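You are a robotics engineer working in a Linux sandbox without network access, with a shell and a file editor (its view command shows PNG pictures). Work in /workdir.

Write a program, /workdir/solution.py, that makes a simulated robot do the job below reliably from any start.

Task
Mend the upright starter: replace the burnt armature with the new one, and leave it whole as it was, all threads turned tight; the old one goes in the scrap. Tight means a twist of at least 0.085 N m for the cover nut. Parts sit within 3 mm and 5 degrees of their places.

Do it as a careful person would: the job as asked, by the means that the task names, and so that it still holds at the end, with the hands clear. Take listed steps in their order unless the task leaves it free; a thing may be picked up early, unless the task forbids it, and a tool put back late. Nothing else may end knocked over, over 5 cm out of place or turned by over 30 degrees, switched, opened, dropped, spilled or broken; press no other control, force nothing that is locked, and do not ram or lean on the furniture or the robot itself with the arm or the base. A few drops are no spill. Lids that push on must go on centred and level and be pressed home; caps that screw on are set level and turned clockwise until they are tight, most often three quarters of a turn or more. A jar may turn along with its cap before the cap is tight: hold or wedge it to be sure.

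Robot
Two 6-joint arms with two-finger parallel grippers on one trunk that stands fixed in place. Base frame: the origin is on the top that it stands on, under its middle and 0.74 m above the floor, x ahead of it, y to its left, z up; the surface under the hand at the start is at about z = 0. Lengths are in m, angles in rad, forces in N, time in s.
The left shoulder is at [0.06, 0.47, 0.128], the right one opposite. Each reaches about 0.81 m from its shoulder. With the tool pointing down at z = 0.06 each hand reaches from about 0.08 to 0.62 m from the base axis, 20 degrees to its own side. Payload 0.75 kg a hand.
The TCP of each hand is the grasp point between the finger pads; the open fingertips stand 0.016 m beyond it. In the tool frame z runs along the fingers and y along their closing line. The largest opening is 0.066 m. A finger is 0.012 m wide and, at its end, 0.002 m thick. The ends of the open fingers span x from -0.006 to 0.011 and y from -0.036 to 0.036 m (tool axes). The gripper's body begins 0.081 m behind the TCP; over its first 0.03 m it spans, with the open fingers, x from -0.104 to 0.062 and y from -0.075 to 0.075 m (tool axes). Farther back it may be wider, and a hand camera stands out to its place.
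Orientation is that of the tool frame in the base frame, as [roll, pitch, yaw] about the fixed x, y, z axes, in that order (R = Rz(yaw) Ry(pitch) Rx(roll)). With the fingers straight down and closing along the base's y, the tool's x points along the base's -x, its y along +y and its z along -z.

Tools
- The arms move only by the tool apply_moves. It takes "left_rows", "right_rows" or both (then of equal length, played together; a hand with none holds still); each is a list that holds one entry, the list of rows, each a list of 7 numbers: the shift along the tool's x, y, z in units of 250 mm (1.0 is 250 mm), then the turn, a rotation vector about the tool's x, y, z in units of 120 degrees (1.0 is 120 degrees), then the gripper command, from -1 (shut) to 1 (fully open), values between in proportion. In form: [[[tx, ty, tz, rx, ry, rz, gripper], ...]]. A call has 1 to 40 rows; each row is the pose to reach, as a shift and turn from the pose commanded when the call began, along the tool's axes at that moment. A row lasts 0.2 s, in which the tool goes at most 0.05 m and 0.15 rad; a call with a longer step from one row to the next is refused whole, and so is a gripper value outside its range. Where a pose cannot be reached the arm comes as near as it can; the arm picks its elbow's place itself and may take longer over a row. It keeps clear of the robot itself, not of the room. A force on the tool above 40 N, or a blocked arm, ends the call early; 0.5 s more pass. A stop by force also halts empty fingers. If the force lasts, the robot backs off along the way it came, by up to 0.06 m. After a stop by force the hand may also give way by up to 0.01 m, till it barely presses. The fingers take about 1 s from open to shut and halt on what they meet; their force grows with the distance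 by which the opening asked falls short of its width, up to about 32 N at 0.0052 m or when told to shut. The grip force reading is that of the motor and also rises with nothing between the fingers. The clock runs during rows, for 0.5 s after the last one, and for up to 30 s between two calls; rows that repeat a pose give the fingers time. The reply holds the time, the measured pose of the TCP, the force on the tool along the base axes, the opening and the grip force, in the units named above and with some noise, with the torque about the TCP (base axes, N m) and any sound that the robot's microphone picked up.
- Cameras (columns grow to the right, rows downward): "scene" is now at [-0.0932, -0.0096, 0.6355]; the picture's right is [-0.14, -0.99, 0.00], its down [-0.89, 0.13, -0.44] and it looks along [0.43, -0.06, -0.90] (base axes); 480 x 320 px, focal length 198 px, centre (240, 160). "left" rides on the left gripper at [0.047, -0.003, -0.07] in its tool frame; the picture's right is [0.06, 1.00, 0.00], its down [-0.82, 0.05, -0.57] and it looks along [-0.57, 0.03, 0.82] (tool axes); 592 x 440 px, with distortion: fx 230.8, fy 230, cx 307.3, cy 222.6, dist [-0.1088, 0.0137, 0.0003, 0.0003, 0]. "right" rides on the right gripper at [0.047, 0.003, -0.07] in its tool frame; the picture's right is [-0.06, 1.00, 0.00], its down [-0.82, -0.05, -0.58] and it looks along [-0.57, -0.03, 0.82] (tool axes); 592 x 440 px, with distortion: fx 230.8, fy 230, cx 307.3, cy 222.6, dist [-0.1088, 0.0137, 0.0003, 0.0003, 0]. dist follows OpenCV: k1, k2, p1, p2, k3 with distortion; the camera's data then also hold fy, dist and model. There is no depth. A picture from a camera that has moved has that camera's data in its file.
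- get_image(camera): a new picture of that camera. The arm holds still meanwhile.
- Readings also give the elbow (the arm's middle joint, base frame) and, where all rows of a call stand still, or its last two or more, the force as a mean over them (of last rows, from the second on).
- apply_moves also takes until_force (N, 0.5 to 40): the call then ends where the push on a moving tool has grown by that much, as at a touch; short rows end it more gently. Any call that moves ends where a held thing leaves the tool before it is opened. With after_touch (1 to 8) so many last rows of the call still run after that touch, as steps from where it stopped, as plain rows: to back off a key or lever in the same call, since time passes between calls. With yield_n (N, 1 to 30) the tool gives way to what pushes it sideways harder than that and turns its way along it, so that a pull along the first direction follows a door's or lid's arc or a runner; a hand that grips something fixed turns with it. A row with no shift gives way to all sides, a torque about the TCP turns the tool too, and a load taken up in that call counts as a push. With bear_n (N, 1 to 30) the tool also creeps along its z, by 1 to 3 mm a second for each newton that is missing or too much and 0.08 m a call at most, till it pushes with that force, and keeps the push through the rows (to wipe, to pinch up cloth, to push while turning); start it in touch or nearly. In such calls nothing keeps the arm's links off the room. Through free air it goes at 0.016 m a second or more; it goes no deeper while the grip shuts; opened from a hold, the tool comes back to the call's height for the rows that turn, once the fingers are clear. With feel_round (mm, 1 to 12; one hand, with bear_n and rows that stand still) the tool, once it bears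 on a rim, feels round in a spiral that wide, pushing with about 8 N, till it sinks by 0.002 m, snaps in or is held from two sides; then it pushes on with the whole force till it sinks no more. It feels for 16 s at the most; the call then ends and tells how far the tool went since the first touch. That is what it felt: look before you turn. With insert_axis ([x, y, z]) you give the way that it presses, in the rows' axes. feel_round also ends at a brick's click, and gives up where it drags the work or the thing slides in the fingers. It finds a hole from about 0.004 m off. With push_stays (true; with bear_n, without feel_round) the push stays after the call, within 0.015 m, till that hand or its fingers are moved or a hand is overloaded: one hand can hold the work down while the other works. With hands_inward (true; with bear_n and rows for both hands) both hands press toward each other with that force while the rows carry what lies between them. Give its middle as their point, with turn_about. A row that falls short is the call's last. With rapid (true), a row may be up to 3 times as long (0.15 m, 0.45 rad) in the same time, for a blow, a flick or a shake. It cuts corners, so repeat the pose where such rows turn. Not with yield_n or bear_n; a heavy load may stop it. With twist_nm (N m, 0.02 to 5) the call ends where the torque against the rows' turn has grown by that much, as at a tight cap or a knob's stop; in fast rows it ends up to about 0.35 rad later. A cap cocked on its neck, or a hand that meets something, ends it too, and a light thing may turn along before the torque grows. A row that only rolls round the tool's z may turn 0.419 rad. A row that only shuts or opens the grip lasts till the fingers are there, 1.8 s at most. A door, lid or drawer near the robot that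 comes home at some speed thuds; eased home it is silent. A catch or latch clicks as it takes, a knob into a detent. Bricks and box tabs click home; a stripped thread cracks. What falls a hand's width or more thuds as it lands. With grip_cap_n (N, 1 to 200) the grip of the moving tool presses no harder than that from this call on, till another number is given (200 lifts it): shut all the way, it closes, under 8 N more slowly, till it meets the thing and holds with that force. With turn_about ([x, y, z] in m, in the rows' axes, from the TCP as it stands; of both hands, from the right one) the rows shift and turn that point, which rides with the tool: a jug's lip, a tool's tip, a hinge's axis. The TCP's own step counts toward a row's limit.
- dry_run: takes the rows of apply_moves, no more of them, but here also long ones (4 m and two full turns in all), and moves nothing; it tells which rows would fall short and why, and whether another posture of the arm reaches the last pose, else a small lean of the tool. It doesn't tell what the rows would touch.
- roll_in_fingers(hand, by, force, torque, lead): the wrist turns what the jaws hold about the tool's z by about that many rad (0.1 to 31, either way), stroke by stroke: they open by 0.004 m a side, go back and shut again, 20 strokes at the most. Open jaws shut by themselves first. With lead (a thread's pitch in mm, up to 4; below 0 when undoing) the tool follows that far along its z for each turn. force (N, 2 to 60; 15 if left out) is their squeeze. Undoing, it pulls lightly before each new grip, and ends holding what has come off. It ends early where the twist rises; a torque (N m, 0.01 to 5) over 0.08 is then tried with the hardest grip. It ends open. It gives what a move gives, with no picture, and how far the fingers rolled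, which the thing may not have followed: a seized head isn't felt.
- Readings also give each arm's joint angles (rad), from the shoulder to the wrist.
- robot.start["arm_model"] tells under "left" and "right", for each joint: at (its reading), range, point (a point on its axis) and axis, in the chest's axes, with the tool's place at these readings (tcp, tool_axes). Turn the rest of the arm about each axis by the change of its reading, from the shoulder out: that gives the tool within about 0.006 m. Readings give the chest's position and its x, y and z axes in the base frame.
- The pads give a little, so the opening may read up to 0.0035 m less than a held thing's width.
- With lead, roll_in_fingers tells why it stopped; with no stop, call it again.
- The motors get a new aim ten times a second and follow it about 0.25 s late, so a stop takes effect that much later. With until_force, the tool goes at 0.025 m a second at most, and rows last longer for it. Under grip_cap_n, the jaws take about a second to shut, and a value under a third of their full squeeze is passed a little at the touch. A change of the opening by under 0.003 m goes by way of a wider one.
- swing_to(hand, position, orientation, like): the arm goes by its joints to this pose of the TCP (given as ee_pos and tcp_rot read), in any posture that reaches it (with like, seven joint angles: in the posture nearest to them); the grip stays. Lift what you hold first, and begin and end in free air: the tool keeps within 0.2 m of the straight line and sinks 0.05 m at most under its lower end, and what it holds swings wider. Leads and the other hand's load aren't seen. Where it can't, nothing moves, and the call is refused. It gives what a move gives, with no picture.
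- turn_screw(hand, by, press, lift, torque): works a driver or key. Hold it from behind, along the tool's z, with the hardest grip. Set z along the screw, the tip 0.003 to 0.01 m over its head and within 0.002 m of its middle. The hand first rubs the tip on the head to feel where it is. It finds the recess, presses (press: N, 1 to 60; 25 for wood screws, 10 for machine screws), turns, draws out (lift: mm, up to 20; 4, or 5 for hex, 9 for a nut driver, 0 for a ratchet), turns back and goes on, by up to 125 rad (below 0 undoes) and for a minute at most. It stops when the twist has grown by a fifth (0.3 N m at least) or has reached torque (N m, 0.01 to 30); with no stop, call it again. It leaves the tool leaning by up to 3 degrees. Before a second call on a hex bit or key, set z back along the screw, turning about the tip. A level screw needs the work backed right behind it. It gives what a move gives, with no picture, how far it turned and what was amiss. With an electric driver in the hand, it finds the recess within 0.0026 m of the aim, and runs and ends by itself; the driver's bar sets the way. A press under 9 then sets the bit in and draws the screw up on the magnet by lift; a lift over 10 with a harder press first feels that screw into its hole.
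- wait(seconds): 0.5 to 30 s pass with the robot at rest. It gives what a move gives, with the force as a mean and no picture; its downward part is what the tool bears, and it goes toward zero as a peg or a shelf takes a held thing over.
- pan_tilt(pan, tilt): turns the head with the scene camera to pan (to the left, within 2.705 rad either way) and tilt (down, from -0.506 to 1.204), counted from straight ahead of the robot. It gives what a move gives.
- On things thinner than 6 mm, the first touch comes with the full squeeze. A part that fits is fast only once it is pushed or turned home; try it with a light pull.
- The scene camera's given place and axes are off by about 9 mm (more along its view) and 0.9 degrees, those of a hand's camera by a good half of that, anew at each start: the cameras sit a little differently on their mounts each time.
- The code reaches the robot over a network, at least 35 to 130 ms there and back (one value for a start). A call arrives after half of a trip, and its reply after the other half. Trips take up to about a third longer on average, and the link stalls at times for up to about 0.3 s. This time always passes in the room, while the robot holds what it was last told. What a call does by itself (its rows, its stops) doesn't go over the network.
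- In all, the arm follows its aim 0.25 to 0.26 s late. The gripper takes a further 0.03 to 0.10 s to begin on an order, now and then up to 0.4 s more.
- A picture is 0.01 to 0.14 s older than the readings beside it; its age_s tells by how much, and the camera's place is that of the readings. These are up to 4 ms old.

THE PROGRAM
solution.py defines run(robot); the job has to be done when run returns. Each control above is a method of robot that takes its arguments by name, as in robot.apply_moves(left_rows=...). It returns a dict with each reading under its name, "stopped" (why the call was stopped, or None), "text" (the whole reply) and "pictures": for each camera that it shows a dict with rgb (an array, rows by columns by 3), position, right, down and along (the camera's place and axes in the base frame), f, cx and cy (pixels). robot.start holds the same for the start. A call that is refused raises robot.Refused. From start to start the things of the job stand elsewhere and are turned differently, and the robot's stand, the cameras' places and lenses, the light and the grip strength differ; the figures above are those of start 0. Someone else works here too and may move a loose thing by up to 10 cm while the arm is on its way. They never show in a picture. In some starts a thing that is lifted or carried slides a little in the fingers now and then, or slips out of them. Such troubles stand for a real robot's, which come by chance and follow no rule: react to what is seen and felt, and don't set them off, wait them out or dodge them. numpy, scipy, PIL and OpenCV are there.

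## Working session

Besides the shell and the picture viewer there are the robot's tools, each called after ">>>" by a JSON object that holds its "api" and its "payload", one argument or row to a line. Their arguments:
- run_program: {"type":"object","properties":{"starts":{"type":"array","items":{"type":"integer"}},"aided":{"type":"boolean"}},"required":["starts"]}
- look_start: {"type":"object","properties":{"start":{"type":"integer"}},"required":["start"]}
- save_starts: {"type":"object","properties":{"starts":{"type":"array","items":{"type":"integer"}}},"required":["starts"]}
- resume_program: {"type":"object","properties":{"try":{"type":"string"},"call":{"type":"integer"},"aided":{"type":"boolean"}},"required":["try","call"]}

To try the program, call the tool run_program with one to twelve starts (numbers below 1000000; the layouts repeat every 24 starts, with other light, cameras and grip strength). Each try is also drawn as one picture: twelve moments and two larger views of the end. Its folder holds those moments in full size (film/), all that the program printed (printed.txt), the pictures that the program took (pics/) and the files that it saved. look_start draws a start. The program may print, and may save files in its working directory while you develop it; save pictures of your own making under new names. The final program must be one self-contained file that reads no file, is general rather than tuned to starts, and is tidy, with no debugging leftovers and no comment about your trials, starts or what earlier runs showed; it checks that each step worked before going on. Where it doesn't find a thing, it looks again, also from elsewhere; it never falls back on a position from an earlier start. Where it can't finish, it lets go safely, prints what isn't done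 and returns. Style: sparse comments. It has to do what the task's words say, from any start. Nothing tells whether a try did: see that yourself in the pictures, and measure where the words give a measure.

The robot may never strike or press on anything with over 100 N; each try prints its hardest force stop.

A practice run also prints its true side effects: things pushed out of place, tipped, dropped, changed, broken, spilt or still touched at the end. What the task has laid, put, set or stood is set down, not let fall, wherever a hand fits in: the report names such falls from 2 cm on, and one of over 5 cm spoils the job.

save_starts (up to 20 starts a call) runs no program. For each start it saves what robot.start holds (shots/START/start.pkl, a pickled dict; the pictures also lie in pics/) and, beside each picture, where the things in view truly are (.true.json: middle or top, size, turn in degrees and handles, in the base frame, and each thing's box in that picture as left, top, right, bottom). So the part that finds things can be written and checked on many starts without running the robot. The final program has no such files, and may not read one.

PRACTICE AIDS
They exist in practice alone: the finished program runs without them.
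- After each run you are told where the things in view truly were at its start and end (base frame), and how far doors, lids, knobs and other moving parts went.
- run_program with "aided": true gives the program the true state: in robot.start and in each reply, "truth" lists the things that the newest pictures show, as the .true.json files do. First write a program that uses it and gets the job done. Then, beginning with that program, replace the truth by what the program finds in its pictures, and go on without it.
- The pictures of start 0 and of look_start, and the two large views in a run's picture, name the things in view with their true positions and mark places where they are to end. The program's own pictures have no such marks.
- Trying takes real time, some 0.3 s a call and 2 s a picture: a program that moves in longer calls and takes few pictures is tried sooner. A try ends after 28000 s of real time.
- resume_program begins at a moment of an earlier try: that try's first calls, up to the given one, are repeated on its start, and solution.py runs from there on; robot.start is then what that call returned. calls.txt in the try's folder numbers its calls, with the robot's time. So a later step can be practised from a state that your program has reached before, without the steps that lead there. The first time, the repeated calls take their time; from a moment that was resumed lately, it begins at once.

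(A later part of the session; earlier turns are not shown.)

>>> {"api": "run_program", "payload": {
  "starts": [0,2,14],
  "aided": true
}}

```text
start 0: the program ran to its end; ended at 1101 s after 510 calls; force stops 0; side effects: none; picture: runs/013_start0/film.png
truly, at the start (base frame, m): starter housing middle [0.208, 0.123, 0.079], turned -69.0 degrees; starter can middle [0.208, 0.123, 0.086], turned -69.0 degrees; new armature middle [0.35, 0.058, 0.018], turned 170.0 degrees; brush plate middle [0.208, 0.123, 0.118], turned -69.0 degrees; starter end cover middle [0.208, 0.123, 0.134], turned -69.0 degrees; cover nut middle [0.196, 0.155, 0.152], turned -69.0 degrees; cover nut middle [0.221, 0.09, 0.152], turned -69.0 degrees; scrap top [0.275, -0.336, 0.004], turned -81.0 degrees; armature block middle [0.193, -0.132, 0.02], turned -69.0 degrees; starter leaflet middle [0.48, 0.024, 0.133], turned -89.0 degrees; pressure plate middle [0.363, 0.435, 0.032], turned -80.0 degrees; steel plate middle [0.223, 0.435, 0.021], turned -94.0 degrees; scrap tray middle [0.275, -0.336, 0.018], turned -81.0 degrees; ribbed plate rest middle [0.293, 0.505, 0.01], turned -90.0 degrees
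truly, at the end (base frame, m): starter housing middle [0.208, 0.123, 0.079], turned -69.0 degrees; starter can middle [0.208, 0.123, 0.086], turned -69.0 degrees; brush plate middle [0.208, 0.124, 0.118], turned -69.0 degrees; starter end cover middle [0.209, 0.123, 0.134], turned -70.0 degrees; cover nut middle [0.196, 0.156, 0.152], turned 165.0 degrees; cover nut middle [0.221, 0.09, 0.152], turned 7.0 degrees; burnt armature middle [0.271, -0.344, 0.022], turned -4.0 degrees; scrap top [0.275, -0.337, 0.004], turned -81.0 degrees; pressure plate middle [0.363, 0.435, 0.032], turned -80.0 degrees; steel plate middle [0.223, 0.435, 0.021], turned -94.0 degrees; ribbed plate rest middle [0.293, 0.505, 0.01], turned -90.0 degrees; steel plate middle [0.363, 0.575, 0.021], turned -78.0 degrees; scrap tray middle [0.275, -0.337, 0.018], turned -81.0 degrees; steel plate middle [0.223, 0.575, 0.021], turned -83.0 degrees
1 op 0.0113
423   lower l z 152.3 err [-0.1  0.3 -0.6] [-0.1 -0.   0. ] F [-0.1, -1.8, 3.6] Tz 0.03 op 0.0113
424   lower l z 150.4 err [-0.1  0.2  1.3] [-0.1 -0.1 -0.1] F [0.4, -4.5, 10.3] Tz -0.04 op 0.011
425 held cover nut 0.81 m 0 [-0.59  0.05  0.63] [-0.12 -0.57 -0.03]
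   short [ 0.28 -0.57 -0.17 -0.54 -0.33 -0.06]
429 learn 0.51 m 2 [-0.01 -0.08 -0.14] [ 0.12  0.02 -0.06]
429 seated cover nut 0.70 m 0 [ 0.15 -0.4  -0.2 ] [-0.02 -0.2  -0.  ]
429 MARK tighten 4 t 931.6
431 learn 0.51 m 1 [ 0.18  0.02 -0.13] [ 0.06  0.04 -0.01]
435   round cover nut l z 170.2 err [-0.2 -0.3  0.7] [0.  0.1 0. ] F [-0.3, -2.0, 1.2] Tz -0.03 op 0.0215
452   stroke 260 l z 168.4 err [ 0.2 -0.1 -1.1] [  0.1  -0.2 100.4] F [1.0, -1.4, 0.1] Tz 0.18 op 0.0099
456   stroke 299 l z 168.0 err [ 0.2 -0.2 -0.9] [ 0.1 -0.1 61.4] F [0.8, -0.2, 0.2] Tz 0.13 op 0.0101
460   stroke 299 l z 168.0 err [ 0.2 -0.2 -0.3] [ 0.1 -0.1 61.2] F [0.2, 0.7, 1.1] Tz 0.12 op 0.0101
465   stroke 299 l z 166.5 err [-0.5  0.4 -1.1] [ 0.3 -0.  61.1] F [-1.9, 4.2, -0.1] Tz 0.2 op 0.0101
469   stroke 298 l z 166.4 err [ 0.3 -0.3 -0.6] [ 0.  -0.1 61.8] F [-0.7, 0.7, 0.0] Tz 0.15 op 0.0101
473   stroke 299 l z 166.0 err [ 0.6 -0.4 -0.3] [ 0.1 -0.2 61.2] F [0.0, 0.8, 1.4] Tz 0.2 op 0.0101
479   stroke 299 l z 164.9 err [-0.3  0.3 -0.7] [ 0.3  0.  60.7] F [-0.6, 1.4, 1.4] Tz 0.17 op 0.0101
483 STOPPED stopped in row 6 (left hand): the torque grew by the amount asked; the commanded pose is now the measured one
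484   stroke 36 l z 165.2 err [ 0.1 -0.5  0.2] [ -0.    0.1 -35.8] F [-0.2, 1.6, 1.0] Tz 0.12 op 0.0099
485   twist l z 165.2  F [-0.1, 0.5, 0.8] Tz 0.1 op 0.0099
486   twist l z 165.0  F [-1.3, 0.6, -0.4] Tz 0.18 op 0.0101
487   twist l z 165.2  F [-1.1, 1.1, -0.6] Tz 0.19 op 0.0101
488   twist l z 165.1  F [-0.9, 0.5, 0.2] Tz 0.24 op 0.0101
489   twist l z 165.2  F [-1.5, 0.7, -0.3] Tz 0.27 op 0.0101
490   twist l z 165.2  F [-1.2, 0.4, 0.1] Tz 0.28 op 0.0101
491   twist l z 165.2  F [-0.3, -0.1, 0.7] Tz 0.26 op 0.0101
502 STOPPED stopped in row 4 (left hand): the torque grew by the amount asked; the commanded pose is now the measured one
503   stroke 27 l z 165.5 err [ 0.2 -0.1  0.7] [  0.1   0.3 -27.4] F [0.0, 0.4, 0.2] Tz 0.02 op 0.0101
504   twist l z 165.6  F [-1.9, 2.0, -0.5] Tz 0.3 op 0.0101
505   twist l z 165.6  F [-1.4, 0.4, 0.8] Tz 0.32 op 0.0101
509 learn 0.58 m 6 [ 0.21 -0.43  0.01] [0.24 0.12 0.1 ]
509 seated cover nut 0.83 m 0 [ 0.12 -0.08 -0.5 ] [-0.35 -0.51  0.  ]
510 MARK end t 1100.5

start 2: the program crashed; ended at 1312 s after 690 calls; force stops 0; side effects: st housing is still touched; st cap is still touched; picture: runs/013_start2/film.png
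truly, at the start (base frame, m): starter housing middle [0.313, 0.008, 0.079], turned -101.0 degrees; starter can middle [0.313, 0.008, 0.086], turned -101.0 degrees; new armature middle [0.144, -0.057, 0.018], turned 138.0 degrees; brush plate middle [0.313, 0.008, 0.118], turned -101.0 degrees; starter end cover middle [0.313, 0.008, 0.134], turned -101.0 degrees; cover nut middle [0.32, 0.042, 0.152], turned -101.0 degrees; cover nut middle [0.307, -0.027, 0.152], turned -101.0 degrees; scrap top [0.139, -0.241, 0.004], turned -79.0 degrees; armature block middle [0.331, -0.171, 0.02], turned -79.0 degrees; scrap tray middle [0.139, -0.241, 0.018], turned -79.0 degrees; starter leaflet middle [0.573, -0.004, 0.133], turned -78.0 degrees; steel plate middle [0.273, 0.385, 0.021], turned -94.0 degrees; pressure plate middle [0.413, 0.385, 0.032], turned -80.0 degrees
truly, at the end (base frame, m): starter housing middle [0.315, 0.008, 0.079], turned -102.0 degrees; starter can middle [0.315, 0.008, 0.086], turned -101.0 degrees; brush plate middle [0.315, 0.009, 0.118], turned -101.0 degrees; starter end cover middle [0.315, 0.008, 0.136], turned -103.0 degrees; cover nut middle [0.322, 0.043, 0.151], turned -160.0 degrees; burnt armature middle [0.13, -0.227, 0.022], turned 12.0 degrees; scrap top [0.139, -0.241, 0.004], turned -79.0 degrees; armature block middle [0.331, -0.171, 0.02], turned -79.0 degrees; starter leaflet middle [0.573, -0.004, 0.133], turned -78.0 degrees; scrap tray middle [0.139, -0.241, 0.018], turned -79.0 degrees; steel plate middle [0.273, 0.385, 0.021], turned -94.0 degrees; pressure plate middle [0.413, 0.385, 0.032], turned -80.0 degrees; steel plate middle [0.273, 0.525, 0.021], turned -83.0 degrees; ribbed plate rest middle [0.343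, 0.455, 0.01], turned -90.0 degrees; steel plate middle [0.413, 0.525, 0.021], turned -78.0 degrees; clutch basket middle [0.278, 0.71, 0.048], turned -90.0 degrees
roke 260 r z 170.1 err [0.1 0.3 0.6] [ 0.1 -0.2 99.9] F [-1.3, -1.7, 0.4] Tz 0.12 op 0.0122
604   stroke 260 r z 170.2 err [0.7 0.1 1.2] [ 0.2 -0.3 99.7] F [0.4, -0.3, 0.2] Tz 0.12 op 0.0129
618   stroke 260 r z 170.5 err [0.1 0.8 2.2] [  0.4  -0.2 100.1] F [0.9, 4.0, 2.7] Tz 0.1 op 0.0122
630   stroke 260 r z 169.0 err [ 0.6 -0.5  1.2] [  0.2   0.  100.1] F [-3.3, -8.0, 0.0] Tz 0.08 op 0.0122
645 STOPPED stopped in row 3 (right hand): the torque grew by the amount asked; the commanded pose is now the measured one
646   stroke 48 r z 168.2 err [0.1 0.1 1. ] [  0.1  -0.1 -48.5] F [6.7, 10.4, 5.0] Tz 0.06 op 0.0119
647   twist r z 168.2  F [2.9, 4.5, 1.5] Tz 0.14 op 0.0119
648   twist r z 168.3  F [5.3, 8.9, 4.8] Tz 0.12 op 0.0119
649   twist r z 168.4  F [2.7, 2.1, 2.4] Tz 0.15 op 0.0119
650   twist r z 168.5  F [1.9, 3.4, 2.3] Tz 0.14 op 0.0119
651   twist r z 168.4  F [3.5, 6.2, 2.7] Tz 0.09 op 0.0119
652   twist r z 168.4  F [3.5, 4.9, 4.0] Tz 0.09 op 0.0119
653   twist r z 168.4  F [2.4, 3.7, 2.2] Tz 0.08 op 0.0119
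664   stroke 259 r z 168.5 err [ 0.1 -0.8  1.4] [ -0.6  -0.6 100.5] F [-1.4, -5.1, -0.3] Tz 0.11 op 0.0129
679   stroke 260 r z 168.1 err [ 0.4 -0.1  1.6] [ 0.1 -0.1 99.6] F [-2.7, -5.5, 0.1] Tz 0.12 op 0.0122
Traceback (most recent call last):
  File "solution.py", line 1479, in run
    try: main(robot)
         ~~~~^^^^^^^
  File "solution.py", line 1482, in main
    job=Dev(robot); job.mend(); job.travel(job.arms[0],PARK); job.mark('end')
                    ~~~~~~~~^^
  File "solution.py", line 1156, in mend
    self.persist(self.tighten, nut)
    ~~~~~~~~~~~~^^^^^^^^^^^^^^^^^^^
  File "solution.py", line 1463, in persist
    self.mark('%s %d'%(step.__name__,self.things.index(part))); super().persist(step,part)
                                                                ~~~~~~~~~~~~~~~^^^^^^^^^^^
  File "solution.py", line 1159, in persist
    step(part)
    ~~~~^^^^^^
  File "solution.py", line 1187, in tighten
    if not self.stroke(arm, nut, 1, step=0.4 if count < 5 else 0.15, twist_nm=0.08):
           ~~~~~~~~~~~^^^^^^^^^^^^^^^^^^^^^^^^^^^^^^^^^^^^^^^^^^^^^^^^^^^^^^^^^^^^^
  File "solution.py", line 1405, in stroke
    raise Trouble("the fingers miss the cover nut")
<run_path>.Trouble: the fingers miss the cover nut

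start 14: the program crashed; ended at 675 s after 331 calls; force stops 0; side effects: none; picture: runs/013_start14/film.png
truly, at the start (base frame, m): starter housing middle [0.227, 0.045, 0.079], turned -48.0 degrees; starter can middle [0.227, 0.045, 0.086], turned -48.0 degrees; new armature middle [0.389, -0.171, 0.018], turned 178.0 degrees; brush plate middle [0.227, 0.046, 0.118], turned -48.0 degrees; starter end cover middle [0.227, 0.046, 0.134], turned -48.0 degrees; cover nut middle [0.204, 0.072, 0.152], turned -48.0 degrees; cover nut middle [0.25, 0.019, 0.152], turned -48.0 degrees; scrap top [0.36, -0.378, 0.004], turned -115.0 degrees; armature block middle [0.248, -0.156, 0.02], turned -73.0 degrees; starter leaflet middle [0.573, 0.077, 0.133], turned -87.0 degrees; scrap tray middle [0.36, -0.378, 0.018], turned -115.0 degrees; steel plate middle [0.273, 0.385, 0.021], turned -94.0 degrees; pressure plate middle [0.413, 0.385, 0.032], turned -80.0 degrees
truly, at the end (base frame, m): starter housing middle [0.227, 0.045, 0.079], turned -48.0 degrees; starter can middle [0.227, 0.046, 0.086], turned -49.0 degrees; brush plate middle [0.226, 0.045, 0.118], turned -49.0 degrees; starter end cover middle [0.227, 0.045, 0.134], turned -48.0 degrees; cover nut middle [0.16, -0.063, 0.007], turned 120.0 degrees; burnt armature middle [0.362, -0.384, 0.022], turned 143.0 degrees; scrap top [0.36, -0.378, 0.004], turned -115.0 degrees; armature block middle [0.248, -0.156, 0.02], turned -73.0 degrees; starter leaflet middle [0.573, 0.077, 0.133], turned -87.0 degrees; scrap tray middle [0.36, -0.378, 0.018], turned -115.0 degrees; steel plate middle [0.273, 0.385, 0.021], turned -94.0 degrees; pressure plate middle [0.413, 0.385, 0.032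], turned -80.0 degrees
.05]
319 learn 0.62 m 2 [-0.06  0.02  0.07] [-0.04  0.09  0.08]
320   aimed l z 139.5 err [ 0.2  0.2 -0.5] [-0.3  0.3  0.2] F [-0.5, 2.1, -2.8] Tz 0.04 op 0.0511
321   lower l z 134.2 err [ 0.2 -0.5 -0.6] [-0.2 -0.   0. ] F [1.2, -1.4, 1.1] Tz -0.02 op 0.0511
322   lower l z 130.4 err [ 0.5 -1.1  0.3] [-0.3 -0.1  0.1] F [0.9, -0.6, 3.1] Tz -0.09 op 0.0511
323   lower l z 125.5 err [ 0.3 -0.8  0. ] [-0.2 -0.3  0.1] F [0.2, 0.1, 2.4] Tz 0.01 op 0.0511
324   lower l z 120.2 err [ 0.2 -0.7 -0.6] [-0.3  0.   0.1] F [1.4, -2.5, 2.5] Tz 0.1 op 0.0511
325   lower l z 117.4 err [ 1.1 -1.2  1.2] [-0.3 -0.2  0.1] F [1.8, -3.3, 7.2] Tz -0.11 op 0.0511
326   lower l z 117.1 err [ 1.1 -0.8  5.6] [-0.5 -0.3  0.1] F [2.4, -2.9, 13.5] Tz -0.01 op 0.0511
327 held end cover 0.53 m 0 [ 0.17 -0.06 -0.05] [0.01 0.91 0.12]
327 held end cover 0.53 m 0 [ 0.18 -0.06 -0.05] [0.02 0.92 0.11]
   short [ 1.05 -0.76  0.11 -0.11  0.57  0.22]
331 learn 0.53 m 13 [-0.05 -0.31 -0.35] [0.33 0.14 0.04]
331 seated end cover 0.58 m 0 [ 0.1  -0.44 -0.11] [-0.28 -0.08  0.22]
331 MARK install 3 t 674.8
Traceback (most recent call last):
  File "solution.py", line 1479, in run
    try: main(robot)
         ~~~~^^^^^^^
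  File "solution.py", line 1482, in main
    job=Dev(robot); job.mend(); job.travel(job.arms[0],PARK); job.mark('end')
                    ~~~~~~~~^^
  File "solution.py", line 1155, in mend
    self.persist(self.install, nut)
    ~~~~~~~~~~~~^^^^^^^^^^^^^^^^^^^
  File "solution.py", line 1463, in persist
    self.mark('%s %d'%(step.__name__,self.things.index(part))); super().persist(step,part)
                                                                ~~~~~~~~~~~~~~~^^^^^^^^^^^
  File "solution.py", line 1159, in persist
    step(part)
    ~~~~^^^^^^
  File "solution.py", line 1177, in install
    self.take(part, self.seats(part))
    ~~~~~~~~~^^^^^^^^^^^^^^^^^^^^^^^^
  File "solution.py", line 1296, in take
    arm, hold = self.approach(part, targets)
                ~~~~~~~~~~~~~^^^^^^^^^^^^^^^
  File "solution.py", line 1262, in approach
    arm, hold = self.plan(part, targets)
                ~~~~~~~~~^^^^^^^^^^^^^^^
  File "solution.py", line 1242, in plan
    raise Trouble(f"no hand can move the {part.name}")
<run_path>.Trouble: no hand can move the cover nut
```

View /workdir/runs/013_start0/film.png

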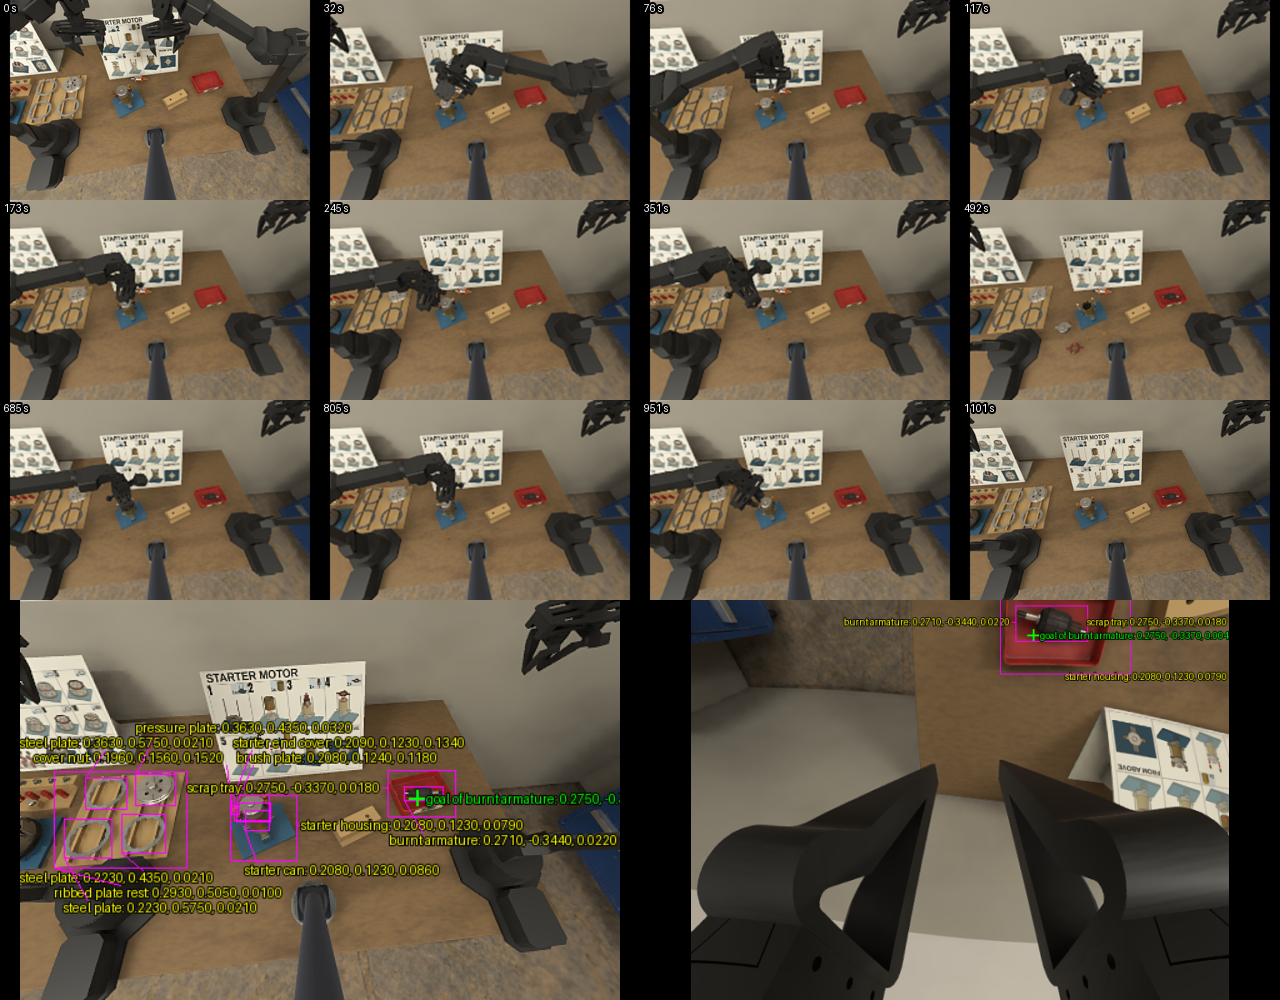

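```bash
cd /workdir/runs/013_start0; sed -i 's/  */ /g' printed.txt; grep -v "learn" printed.txt | cut -c1-150 | head -175
```

```text
35 MARK set_aside 3 t 98.7
40 round cover nut l z 165.2 err [ 0.1 -0.4 0.7] [-0.3 -0.3 0.2] F [1.6, -1.9, 1.1] Tz -0.1 op 0.0223
45 stroke -300 l z 164.9 err [0.5 0.4 0.4] [ -0. 0. -60.1] F [-0.6, 1.1, 0.6] Tz -0.12 op 0.0099
49 stroke -299 l z 165.6 err [0.5 0.5 0.5] [ -0. 0. -61.1] F [2.4, -2.8, 3.6] Tz -0.16 op 0.0101
53 stroke -300 l z 166.3 err [0.1 0.1 0.4] [ -0.1 -0.1 -60.8] F [-1.1, 1.4, 0.0] Tz -0.13 op 0.0099
59 stroke -299 l z 167.0 err [0.5 0.4 0.5] [ 0. -0.1 -61.2] F [-0.1, 1.8, 1.5] Tz -0.15 op 0.0101
63 stroke -299 l z 167.3 err [0.2 0.4 0.2] [ -0. -0. -61.5] F [0.7, 0.3, 2.6] Tz -0.16 op 0.0101
67 stroke -299 l z 168.0 err [-0. 0.4 0.2] [ -0.1 -0.1 -61.5] F [0.5, 0.8, 3.5] Tz -0.16 op 0.0101
72 stroke -299 l z 169.1 err [0.5 0.9 0.6] [ 0.1 0.1 -61. ] F [-0.4, 1.8, 0.5] Tz -0.16 op 0.0101
76 stroke -299 l z 169.4 err [0.3 0. 0.2] [ 0. -0.1 -61. ] F [1.1, 0.3, 0.3] Tz -0.09 op 0.0099
77 pulled l z 172.8 err [ 0.1 0. -1.1] [0.1 0. 0. ] F [-1.0, 1.1, -5.5] Tz 0.02 op 0.0099
77 pinched l z 172.8 F [-1.0, 1.1, -5.5] Tz 0.02 op 0.0099
78 lifted l z 167.2 err [ 0.1 -0.5 -2.2] [ 0.2 0.1 -0. ] F [0.0, 1.3, -2.2] Tz -0.02 op 0.0099
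79 held cover nut 0.82 m 0 [-0.9 0.09 0.14] [-0.02 -1.69 -0.07]
81 held cover nut 0.87 m 0 [-0.49 -0.01 0.49] [-0.03 -0.57 0.01]
83 lower l z 5.6 err [ 0.4 -0.4 0.9] [-0.3 -0.1 -0. ] F [0.8, -2.2, 3.6] Tz -0.01 op 0.0099
84 lower l z 2.9 err [ 0.4 -0.7 0.9] [-0.2 -0.2 -0.2] F [1.1, -2.1, 2.8] Tz 0.08 op 0.0099
85 lower l z -0.2 err [ 0.4 -0.6 0.4] [-0. -0.1 0.2] F [0.9, -0.2, 3.3] Tz -0.15 op 0.0099
86 lower l z -1.1 err [ 0.4 -0.8 2.2] [-0.1 -0.1 0.1] F [0.8, 0.0, 6.8] Tz 0.06 op 0.0099
87 lower l z -1.3 err [ 0.5 -1.3 4.7] [-0.2 -0.2 -0. ] F [-0.1, 2.1, 10.3] Tz 0.08 op 0.0099
91 spot cover nut 0.74 m 0 [-0.49 -0.24 -0.01] [ 0.03 0.01 -0.01] 0.98
91 MARK set_aside 4 t 220.7
96 round cover nut l z 164.7 err [ 0.1 -0.2 0.2] [ 0.4 -0.3 0. ] F [1.4, -2.7, -0.5] Tz -0.02 op 0.022
99 stroke -299 l z 165.5 err [ 0.3 -0. 1. ] [ 0.4 -0.2 -61.4] F [0.9, -0.8, -0.6] Tz -0.14 op 0.0099
103 stroke -300 l z 166.0 err [ 0.2 -0.3 0.8] [ 0.3 -0.2 -60.9] F [-0.4, 1.0, 0.9] Tz -0.15 op 0.0099
108 stroke -299 l z 166.6 err [0.4 0.2 0.8] [ 0.3 -0.2 -61.1] F [1.6, -2.9, 1.3] Tz -0.11 op 0.0099
112 stroke -299 l z 167.1 err [0.3 0.3 0.6] [ 0.2 -0.3 -61.3] F [0.9, -3.3, 2.3] Tz -0.13 op 0.0099
116 stroke -299 l z 167.8 err [0.1 0.2 0.6] [ 0.2 -0.4 -61.1] F [0.3, 0.0, 1.4] Tz -0.09 op 0.0099
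120 stroke -299 l z 168.0 err [ 0.3 -0.3 0.1] [ -0.1 -0.5 -61.3] F [-0.2, 0.9, -0.3] Tz -0.1 op 0.0099
126 stroke -299 l z 169.1 err [0.3 1.1 0.6] [ 0.2 -0.3 -61. ] F [0.1, 0.4, 0.8] Tz -0.15 op 0.0101
130 stroke -299 l z 169.2 err [ 0.6 -0.2 0.1] [ -0.2 -0.5 -61.2] F [0.6, 0.9, 0.8] Tz -0.1 op 0.0099
131 pulled l z 174.9 err [-0.1 -0. 1.2] [-0.1 -0.1 0.1] F [0.2, -0.5, -4.7] Tz -0.05 op 0.0099
131 pinched l z 174.9 F [0.2, -0.5, -4.7] Tz -0.05 op 0.0099
132 lifted l z 172.6 err [-0.1 -0.6 1.2] [-0.2 -0. 0.1] F [1.6, -3.0, 0.3] Tz -0.13 op 0.0099
133 held cover nut 0.71 m 1 [-0.94 0.04 0.68] [-0. -2. -0.03]
135 held cover nut 0.85 m 0 [-0.5 0.08 0.71] [ 0.03 -0.09 -0.08]
137 lower l z 4.8 err [-0.2 -0.3 -0. ] [-0.1 0.1 0.1] F [0.0, 0.0, 3.2] Tz 0.04 op 0.0099
138 lower l z 2.8 err [-0.1 -0.5 0.6] [-0.1 0.1 0.1] F [-0.4, -1.7, 3.4] Tz 0.07 op 0.0099
139 lower l z -0.8 err [-0.1 0.4 -0.3] [0. 0.1 0.1] F [0.1, -2.5, 2.5] Tz 0.02 op 0.0099
140 lower l z -2.0 err [ 0.1 -0. 1.2] [-0. 0. 0.1] F [-0.7, 0.9, 7.3] Tz 0.06 op 0.0099
141 lower l z -2.2 err [ 0. -0.7 3.6] [-0.3 0. 0.1] F [-0.3, 0.9, 12.5] Tz -0.04 op 0.0099
145 spot cover nut 0.80 m 0 [-0.72 -0.62 0.69] [ 0.04 0.01 -0.06] 0.99
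145 MARK set_aside 2 t 342.6
149 round end cover l z 137.1 err [-0.2 -0.1 0.1] [-0.1 -0.1 -0.1] F [0.7, -1.4, 1.0] Tz -0.04 op 0.0661
150 pinched l z 137.1 F [0.8, -1.1, 1.0] Tz -0.04 op 0.051
151 lifted l z 162.6 err [-1.4 1.8 -2.4] [ 0.6 0.3 -0.1] F [-1.8, 4.3, -5.0] Tz 0.0 op 0.051
152 held end cover 0.62 m 0 [ 0.03 0.1 -0.02] [-0.09 0.12 -0.45]
154 held end cover 0.63 m 0 [-0.01 -0.01 0.03] [ 0.01 -0.03 0.03]
156 lower l z 5.1 err [-0.3 -1. 0.2] [-0.1 0.1 -0.1] F [-1.1, -1.6, 2.7] Tz 0.01 op 0.051
157 lower l z 2.4 err [ 1. -0.8 0.2] [-0.1 -0.2 0.1] F [-0.6, -1.3, 2.5] Tz 0.06 op 0.051
158 lower l z -0.1 err [ 0.9 -1.2 0.3] [-0.2 -0.2 0.1] F [1.3, -0.8, 5.3] Tz -0.08 op 0.051
159 lower l z -0.3 err [ 0.9 -1.3 2.8] [-0.2 -0.2 0.1] F [1.0, 2.4, 17.7] Tz -0.09 op 0.051
163 spot end cover 0.69 m 1 [-0.42 -0.12 -0.05] [ 0.34 0.08 -0.06] 0.00
163 MARK set_aside 1 t 385.2
167 round brush plate l z 135.2 err [-0.4 0.2 0.9] [-0.3 -0.1 -0. ] F [0.2, 0.2, -0.8] Tz 0.02 op 0.056
168 pinched l z 135.3 F [-2.2, 4.5, 0.6] Tz 0.1 op 0.0415
169 lifted l z 166.1 err [ 0.1 1.6 -1.9] [0.3 0.2 0.1] F [-1.2, 3.4, -1.8] Tz 0.04 op 0.0415
170 held brush plate 0.58 m 0 [-0.12 0.02 1.11] [ 0.04 0.01 -0.03]
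172 held brush plate 0.60 m 0 [-0.02 0.02 0.01] [-0.02 0.2 0.01]
174 lower l z 9.4 err [-0.1 -0.6 0.6] [-0.2 0. 0. ] F [1.3, -1.6, 3.7] Tz -0.07 op 0.0415
175 lower l z 6.2 err [-0. -0.1 0.1] [-0.2 0. -0. ] F [0.8, -2.0, 4.8] Tz -0.08 op 0.0415
176 lower l z 4.4 err [-0.1 -0.4 1. ] [-0.2 0. -0. ] F [0.9, -1.8, 3.5] Tz -0.03 op 0.0415
177 lower l z 2.8 err [ 0.1 -0.8 2. ] [-0.2 -0. -0. ] F [0.6, -0.5, 9.9] Tz -0.02 op 0.0415
178 lower l z 2.2 err [-0. -1.2 4. ] [-0.4 0. -0. ] F [0.9, 2.2, 17.5] Tz 0.01 op 0.0415
182 spot brush plate 0.57 m 1 [-0.48 0.12 0.13] [ 0.31 -0.25 -0.08] 0.00
182 MARK scrap 0 t 422.4
188 round burnt armature r z 135.9 err [ 0. 0.3 -0.2] [ 0. 0. -0.1] F [2.2, 5.6, -0.3] Tz -0.04 op 0.029
189 pinched r z 136.2 F [3.4, 7.8, 1.3] Tz -0.03 op 0.0209
190 lifted r z 133.7 err [0.7 0.1 8.6] [ 1.2 -0.5 -0. ] F [2.7, 2.3, -1.2] Tz 0.08 op 0.0209
191 held burnt armature 0.57 m 1 [ 0.99 0.08 -0.85] [-0.07 -0.06 0.09]
191 held burnt armature 0.58 m 0 [ 0.98 0.08 -0.87] [-0.06 -0.09 0.09]
193 held burnt armature 0.57 m 0 [-0.27 0.12 -0.12] [-0.04 -0.41 0.06]
193 held burnt armature 0.57 m 0 [-0.27 0.12 -0.13] [-0.04 -0.41 0.06]
195 lower r z 27.4 err [0.6 0.9 0.7] [ 0.1 -0. -0.1] F [-0.2, -0.1, 4.6] Tz -0.05 op 0.0209
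196 lower r z 25.5 err [1.3 1.8 1.6] [ 0.1 -0.2 0. ] F [-0.9, 1.2, 4.0] Tz -0.11 op 0.0209
197 lower r z 22.8 err [1.3 2. 1.6] [ 0.1 -0.2 0.1] F [-1.9, -0.2, 6.9] Tz -0.06 op 0.0209
198 lower r z 20.4 err [1.9 3.2 2.2] [ 0.3 -0.1 -0.1] F [-1.4, 0.8, 8.9] Tz -0.17 op 0.0209
199 lower r z 17.5 err [2.7 3.8 2.5] [ 0.6 -0.7 0.1] F [2.0, 3.3, 8.2] Tz -0.06 op 0.0209
200 lower r z 15.5 err [2.7 4.2 3.2] [ 0.6 -0.8 0.3] F [-0.8, 1.6, 8.5] Tz 0.02 op 0.0209
204 spot burnt armature 0.62 m 8 [-2.9 -3.66 5.07] [-0.39 0.02 -1.47] 1.00
204 MARK install 5 t 487.2
207 spot new armature 0.63 m 15 [-31.53 11.92 -2.11] [-0.27 0.04 14.91] 0.87
209 spot new armature 0.73 m 0 [ 0.19 -0.06 0.62] [ 0.23 -0.04 0.2 ] 0.90
210 round new armature l z 27.7 err [-0.1 0.3 0.7] [-0.1 0. -0.2] F [-1.9, 1.4, -0.3] Tz -0.18 op 0.0284
211 pinched l z 27.9 F [-4.9, 11.3, 0.1] Tz -0.02 op 0.0217
214 lifted l z 12.3 err [-0.3 0.8 -4.2] [0.7 0.2 0.4] F [-2.9, 5.5, -8.0] Tz 0.0 op 0.0209
215 held new armature 0.57 m 1 [ 7.73 0.06 -2.17] [-0.03 4.31 -0.04]
215 held new armature 0.57 m 0 [ 7.75 0.07 -2.17] [-0.03 4.32 -0.04]
217 held new armature 0.64 m 0 [ 0.24 -0.2 -0.16] [ 0.11 0.1 -0.08]
219 held new armature 0.64 m 0 [-0.05 -0.05 -0.04] [-0.01 -0.05 -0.01]
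224 aimed l z 116.6 err [ 0.2 0.1 -0.4] [ 0.1 0.1 -0. ] F [0.2, 0.8, -4.5] Tz -0.01 op 0.0209
225 lower l z 111.8 err [ 0.2 -0.8 0.1] [-0.1 -0.1 0.2] F [3.5, -8.4, 1.1] Tz 0.08 op 0.0209
226 lower l z 106.8 err [ 0.1 -0.9 0.1] [-0.2 -0.1 0.2] F [3.0, -7.7, 1.1] Tz 0.1 op 0.0209
227 lower l z 101.8 err [ 0.1 -0.6 -0. ] [-0.2 -0.1 0.1] F [2.0, -3.8, 0.5] Tz 0.1 op 0.0209
228 lower l z 96.8 err [ 0.3 -0.4 -0.1] [-0.2 -0.1 0.1] F [1.2, -2.8, 0.1] Tz 0.12 op 0.0209
229 lower l z 92.3 err [ 0.4 -0.6 0.4] [-0.3 -0.2 -0. ] F [1.6, -2.3, 0.0] Tz 0.08 op 0.0209
230 lower l z 86.8 err [-0. -0.5 -0.2] [-0.2 -0.1 0.1] F [1.6, -3.6, 0.5] Tz 0.09 op 0.0209
231 lower l z 83.2 err [0.6 0.1 1.2] [-0.2 -0.3 -0. ] F [1.3, -2.1, 0.8] Tz -0.04 op 0.0209
232 lower l z 78.6 err [-0.1 -0.3 1.5] [-0.3 -0.2 0.1] F [1.2, -1.1, 0.5] Tz 0.02 op 0.0209
233 lower l z 73.1 err [0.9 0.5 1. ] [-0.1 -0.3 0. ] F [-0.6, 0.5, 0.0] Tz -0.03 op 0.0209
234 lower l z 69.0 err [ 0.3 -0.1 1.8] [-0.2 -0.2 0.1] F [1.4, -2.0, 1.0] Tz -0.03 op 0.0209
235 lower l z 64.1 err [ 0.7 -0.6 1.9] [-0.1 -0.2 0.2] F [-0.2, 0.0, 0.9] Tz 0.05 op 0.0209
236 lower l z 59.0 err [ 0.4 -0.3 1.8] [-0.1 -0.2 0.3] F [1.0, -1.5, 1.5] Tz 0.09 op 0.0209
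237 lower l z 53.8 err [ 0.2 -0.2 1.5] [-0.2 -0.2 0.2] F [0.3, -1.6, 0.4] Tz 0.04 op 0.0209
238 lower l z 49.4 err [ 0.4 -0.5 2. ] [-0.2 -0.2 0.1] F [0.7, -1.2, 0.5] Tz 0.12 op 0.0209
239 held new armature 0.59 m 0 [-1.48 0.14 0.39] [-0.05 -0.92 0.05]
 short [-0.62 -0.21 21.49 0.17 0.78 0.08]
241 held new armature 0.62 m 0 [-0.31 -0.11 -0. ] [ 0.05 -0.22 -0.04]
245 aimed l z 53.8 err [-0.4 -0.5 0.3] [ 0.2 -0.2 0.1] F [-2.1, 3.6, -5.7] Tz 0.02 op 0.0209
246 lower l z 51.5 err [ 0.3 -0.3 2. ] [-0.1 -0.1 0.1] F [0.8, 0.4, 1.3] Tz -0.03 op 0.0209
247 lower l z 46.4 err [ 0.7 -0.5 1.3] [-0.1 -0.2 0.1] F [0.9, -1.2, 0.2] Tz 0.14 op 0.0209
248 lower l z 42.8 err [ 0.4 -0.5 2.1] [-0.2 -0.1 0.2] F [1.1, -0.5, 0.9] Tz 0.03 op 0.0209
249 lower l z 37.6 err [ 0.8 -0.5 1.2] [-0.2 -0.1 0. ] F [0.2, -0.3, 0.7] Tz 0.06 op 0.0209
250 lower l z 33.5 err [ 0.6 -0.5 1.5] [-0.2 -0.2 0.1] F [1.0, -0.5, 1.2] Tz 0.08 op 0.0209
251 lower l z 29.5 err [ 0.9 -0.7 1.8] [-0.1 -0.2 0.2] F [1.1, 0.1, 1.5] Tz -0.03 op 0.0209
252 lower l z 28.4 err [ 0.8 -0.5 5.1] [-0.2 -0.1 0. ] F [3.4, -3.8, 9.4] Tz -0.06 op 0.0209
253 held new armature 0.53 m 0 [-1.21 -0.73 0.63] [ 0.36 -0.72 -0.25]
253 held new armature 0.44 m 3 [-25.55 0.12 12.42] [ -0.18 -11.88 -0.23]
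 short [0.08 0.14 0.13 0.63 0.17 0.21]
257 seated new armature 0.73 m 0 [-0.15 -0.22 0.46] [ 0.13 0.27 -0. ]
257 MARK install 1 t 585.4
259 spot brush plate 0.59 m 0 [0.46 0.24 0.19] [ 0.16 -0.2 0.16] 0.00
261 round brush plate l z 23.2 err [-0.1 0.3 0.5] [ 0.3 -0. 0.2] F [0.0, 2.2, -2.1] Tz -0.01 op 0.056
262 pinched l z 23.4 F [0.1, -1.3, -0.1] Tz -0.01 op 0.0415
263 lifted l z 37.3 err [-0.6 1.2 -0.2] [ 0.1 0. -0. ] F [-0.1, 0.8, -2.3] Tz 0.09 op 0.0415
264 held brush plate 0.60 m 0 [0.21 0.01 0.3 ] [-0.04 0.1 0.05]
266 held brush plate 0.57 m 0 [ 0. -0.02 -0.09] [-0.08 0.07 -0.01]
266 held brush plate 0.57 m 0 [ 0. -0.02 -0.09] [-0.08 0.07 -0.01]
268 held brush plate 0.59 m 0 [-0.04 -0. 0.03] [ 0.02 0.03 -0.01]
269 aimed l z 160.6 err [0.2 0.1 0.6] [ 0.1 0. -0.1] F [1.5, -3.4, -0.5] Tz 0.01 op 0.0415
270 lower l z 155.9 err [ 0.2 0.5 -0.1] [-0. -0.2 -0. ] F [1.7, -0.8, 3.2] Tz -0.07 op 0.0415
271 lower l z 151.7 err [-0.3 0.6 0.3] [-0.1 -0.1 0. ] F [1.1, -1.4, 3.3] Tz -0.02 op 0.0415
272 lower l z 147.6 err [-0.1 0.3 0.9] [-0.1 -0.1 0. ] F [0.4, -2.1, 2.7] Tz 0.01 op 0.0415
273 lower l z 142.1 err [-0. 0.3 0. ] [ 0. -0. 0.] F [0.2, -1.6, 3.6] Tz 0.05 op 0.0415
274 lower l z 137.7 err [-0. 0.3 0.2] [-0. -0. -0.] F [0.3, -1.4, 4.0] Tz 0.0 op 0.0415
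275 lower l z 132.8 err [-0.3 0.7 -0. ] [ 0. -0. -0.] F [0.2, -1.7, 2.9] Tz 0.04 op 0.0415
276 lower l z 128.5 err [-0.1 0.6 0.4] [ 0. -0. 0.] F [1.1, -1.4, 3.0] Tz 0.04 op 0.0415
277 lower l z 123.4 err [ 0. 0.4 -0.1] [ 0. -0. 0.] F [0.8, -2.1, 3.5] Tz 0.05 op 0.0415
278 lower l z 119.1 err [-0.1 0.5 0.2] [-0.1 -0. 0. ] F [-0.2, -0.5, 3.8] Tz 0.07 op 0.0415
279 lower l z 114.0 err [-0. 0.6 -0.3] [-0.1 -0.1 0. ] F [2.1, -4.4, 7.1] Tz 0.08 op 0.0415
280 lower l z 114.1 err [0. 0.8 4.5] [-0.1 -0.2 0. ] F [2.0, -3.2, 12.0] Tz -0.08 op 0.0415
281 held brush plate 0.56 m 0 [ 0.02 0. -0.43] [ 0.25 0.97 -0.02]
281 held brush plate 0.56 m 0 [ 0.03 0. -0.45] [ 0.26 0.98 -0.02]
 short [ 0.29 0.9 0.55 0.73 0.42 -0.05]
285 seated brush plate 0.68 m 0 [-0.07 0.29 0.07] [ 0.28 -0.22 -0.08]
285 MARK install 2 t 637.4
287 spot end cover 0.67 m 0 [ 0.24 -0.13 0.1 ] [ 0.16 0.11 -0.02] 0.00
288 round end cover l z 19.8 err [-0.5 0.2 -0.1] [ 0.1 -0. 0. ] F [0.4, -0.7, -0.3] Tz 0.0 op 0.0661
289 pinched l z 19.8 F [2.1, -2.5, -0.3] Tz -0.03 op 0.051
290 lifted l z 34.9 err [-1. -0.1 -0.1] [ 0. 0.1 -0.3] F [0.7, -1.2, -1.7] Tz 0.06 op 0.051
291 held end cover 0.62 m 0 [ 0.15 -0.01 -0.19] [-0.01 0.06 -0.04]
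293 held end cover 0.62 m 0 [ 0.07 0.03 -0.05] [-0.03 0.05 -0. ]
295 held end cover 0.63 m 0 [-0.04 0.03 -0.01] [-0.09 0.02 -0.01]
303 aimed l z 140.2 err [-0.3 0.9 0.2] [ 0.3 -0.3 -0.1] F [2.1, -3.0, -0.3] Tz -0.02 op 0.051
304 lower l z 135.8 err [ 0.2 -0.2 0.3] [-0.3 -0.2 -0. ] F [0.9, -2.0, 4.9] Tz -0.05 op 0.051
305 lower l z 131.2 err [ 0.4 -0.6 0.3] [-0.5 -0.3 -0. ] F [3.0, -2.5, 3.6] Tz 0.0 op 0.051
306 lower l z 126.7 err [ 0.6 -0.7 0.5] [-0.4 -0.3 0. ] F [1.6, -2.7, 3.2] Tz 0.0 op 0.051
307 lower l z 121.6 err [ 0.5 -0.7 0. ] [-0.3 -0.3 0. ] F [1.4, -2.4, 2.7] Tz 0.07 op 0.051
308 lower l z 117.2 err [ 0.5 -0.6 0.3] [-0.4 -0.3 0. ] F [2.2, -3.4, 4.4] Tz 0.0 op 0.051
309 lower l z 116.8 err [ 0.7 -0.7 4.6] [-0.5 -0.4 0. ] F [2.2, -3.2, 12.0] Tz -0.04 op 0.051
310 held end cover 0.62 m 0 [ 0.11 -0.04 -0.2 ] [0.41 0.87 0.03]
 short [ 0.59 0.14 0. 0.39 0. -0.09]
314 seated end cover 0.65 m 0 [-0.05 0.23 0.05] [ 0.38 0.15 -0.15]
314 MARK install 3 t 687.5
316 spot cover nut 0.82 m 0 [ 1.35 -1.08 0.07] [ 0.02 0.03 -0.01] 0.98
320 round cover nut l z 18.5 err [ 0.4 -0.2 0.4] [-0.1 -0.4 0. ] F [0.2, -3.8, -1.2] Tz -0.08 op 0.0223
321 pinched l z 18.3 F [-1.5, -1.6, 0.7] Tz 0.06 op 0.0099
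322 lifted l z 31.0 err [ 0.8 1.6 -2.5] [ 0.5 -0. 0. ] F [0.7, -4.0, -1.1] Tz 0.0 op 0.0099
323 held cover nut 0.82 m 0 [-0.49 -0.05 0.01] [-0.02 -1.11 0.04]
325 held cover nut 0.74 m 0 [ 0.41 0.06 -0.39] [-0.01 0.48 -0.05]
327 held cover nut 0.82 m 0 [ 0.19 -0.05 -0.08] [0.03 0.52 0.04]
329 aimed l z 159.5 err [ 0.1 0.2 -0.5] [-0.4 0.8 -0. ] F [1.3, -1.8, 1.0] Tz 0.08 op 0.0099
330 lower l z 155.7 err [ 0.5 -0.4 -0.1] [-0.1 -0.2 -0. ] F [1.3, -0.5, 3.9] Tz -0.06 op 0.0099
331 lower l z 151.8 err [ 0.2 -0.6 -0.2] [-0.1 0.1 -0.1] F [0.8, -2.0, 4.0] Tz 0.1 op 0.0099
332 lower l z 149.7 err [ 0.3 -0.6 1.5] [-0.2 -0.1 -0.1] F [3.5, -6.6, 7.9] Tz -0.03 op 0.0099
```

```bash
cd /workdir/runs/013_start0; grep -v "learn" printed.txt | cut -c1-130 | sed -n 176,215p; cd ../013_start2;  sed -i 's/  */ /g' printed.txt; grep -n MARK printed.txt
```

```text
333 lower l z 149.8 err [ 0.2 -0.4 5.3] [-0.3 -0.1 -0.1] F [1.0, -0.7, 10.3] Tz -0.08 op 0.0099
334 held cover nut 0.84 m 1 [-1.48 -0.07 1.26] [-0.11 -2.76 0.05]
 short [ 1.52 0.06 -1.52 0.47 -1.83 -0.14]
338 seated cover nut 0.66 m 1 [ 0.55 -0.33 -0.71] [ 0.17 -0.12 0. ]
338 MARK tighten 3 t 730.6
342 round cover nut l z 169.3 err [ 0.2 -0.2 -0.2] [ 0.1 -0.1 0.2] F [1.5, -2.6, -0.5] Tz 0.01 op 0.022
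345 stroke 299 l z 168.8 err [ 0.4 -0.1 -0.7] [ 0.1 -0.2 61.6] F [0.9, -1.1, -0.1] Tz 0.15 op 0.0099
349 stroke 299 l z 168.5 err [ 0.3 0.1 -0.3] [ 0.2 -0.1 61. ] F [-0.2, -0.3, 1.2] Tz 0.15 op 0.0101
353 stroke 299 l z 168.6 err [ 0.3 -0.2 0.4] [ 0.1 -0.2 61.5] F [-1.1, 2.3, -0.2] Tz 0.15 op 0.0099
359 stroke 299 l z 166.7 err [-0.1 0.2 -0.8] [ 0.2 -0.2 60.8] F [1.1, -4.5, -0.4] Tz 0.11 op 0.0101
363 stroke 298 l z 166.7 err [ 0.1 0.3 -0.2] [ 0.1 -0.1 61.8] F [0.6, -1.8, -1.1] Tz 0.13 op 0.0101
367 stroke 299 l z 166.4 err [ 0.3 -0.1 0.2] [ 0. -0.2 61.5] F [2.0, -6.5, 1.3] Tz 0.1 op 0.0099
372 stroke 299 l z 165.1 err [ 0.1 0.3 -0.5] [ 0. -0.1 61.1] F [1.5, -6.0, 0.2] Tz 0.13 op 0.0101
377 STOPPED stopped in row 23 (left hand): the torque grew by the amount asked; the commanded pose is now the measured one
378 stroke 192 l z 165.1 err [0.3 0.1 0.2] [ -0.2 -0.1 168. ] F [-0.2, 1.2, -0.7] Tz 0.03 op 0.0099
379 twist l z 165.2 F [0.2, -1.7, 2.4] Tz 0.17 op 0.0099
380 twist l z 165.2 F [0.6, -1.2, 0.9] Tz 0.2 op 0.0099
381 twist l z 165.1 F [-3.0, 5.5, 0.1] Tz 0.22 op 0.0099
382 twist l z 165.2 F [0.8, -0.5, 2.6] Tz 0.19 op 0.0099
383 twist l z 165.2 F [0.7, -0.4, 2.8] Tz 0.22 op 0.0099
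384 twist l z 165.2 F [0.2, -1.8, 2.2] Tz 0.23 op 0.0099
385 twist l z 165.2 F [0.2, -0.9, 2.9] Tz 0.2 op 0.0101
393 STOPPED stopped in row 4 (left hand): the torque grew by the amount asked; the commanded pose is now the measured one
394 stroke 22 l z 164.3 err [-0.6 -0.8 -0.2] [ -0.1 0.1 -21.7] F [-1.2, 2.0, -0.6] Tz 0.03 op 0.0099
395 twist l z 164.2 F [0.6, -1.4, 3.2] Tz 0.23 op 0.0099
396 twist l z 164.2 F [-1.3, -0.3, -0.4] Tz 0.22 op 0.0101
397 twist l z 164.2 F [0.4, -0.5, 2.9] Tz 0.24 op 0.0101
398 twist l z 164.3 F [0.2, -1.7, 2.9] Tz 0.29 op 0.0101
402 seated cover nut 0.77 m 0 [-0.02 -0.07 -0.45] [ 0.26 -0.13 -0. ]
402 MARK install 4 t 885.8
405 spot cover nut 0.64 m 0 [ 0.87 -0.91 0.36] [-0.02 -0.18 0.21] 0.99
409 round cover nut l z 18.7 err [-0.1 0.5 0.3] [ 0.3 -0.1 -0. ] F [0.7, -0.3, -1.5] Tz 0.01 op 0.022
410 pinched l z 18.9 F [-0.1, -2.5, -0.3] Tz 0.05 op 0.0116
411 lifted l z 33.9 err [-0.5 -0.1 0. ] [ 0.1 -0.1 -0. ] F [0.2, -4.1, -1.5] Tz 0.03 op 0.0116
412 held cover nut 0.86 m 0 [-0.38 -0.03 -0.31] [-0.08 -0.01 0.04]
414 held cover nut 0.80 m 0 [-0.27 0.05 0.45] [-0.04 -0.28 -0.04]
416 held cover nut 0.71 m 0 [ 0.53 -0.03 -0.35] [0.09 1.19 0.01]
421 aimed l z 160.4 err [ 0.1 -0.2 0.4] [ 0.1 0.1 -0. ] F [1.0, -2.5, -1.3] Tz -0.01 op 0.0113
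422 lower l z 155.2 err [-0.3 0.7 -1.5] [0. 0. 0.] F [0.1, -2.0, 3.3] Tz -0.01 op 0.0113
423 lower l z 152.3 err [-0.1 0.3 -0.6] [-0.1 -0. 0. ] F [-0.1, -1.8, 3.6] Tz 0.03 op 0.0113
15:35 MARK set_aside 3 t 90.6
35:95 MARK set_aside 4 t 218.1
56:156 MARK set_aside 2 t 348.7
69:177 MARK set_aside 1 t 396.2
83:200 MARK scrap 0 t 439.4
97:222 MARK install 5 t 494.4
174:341 MARK install 1 t 694.8
212:395 MARK install 2 t 781.0
236:427 MARK install 3 t 836.4
255:459 MARK tighten 3 t 887.9
280:542 MARK install 4 t 1064.5
298:577 MARK tighten 4 t 1119.4
```

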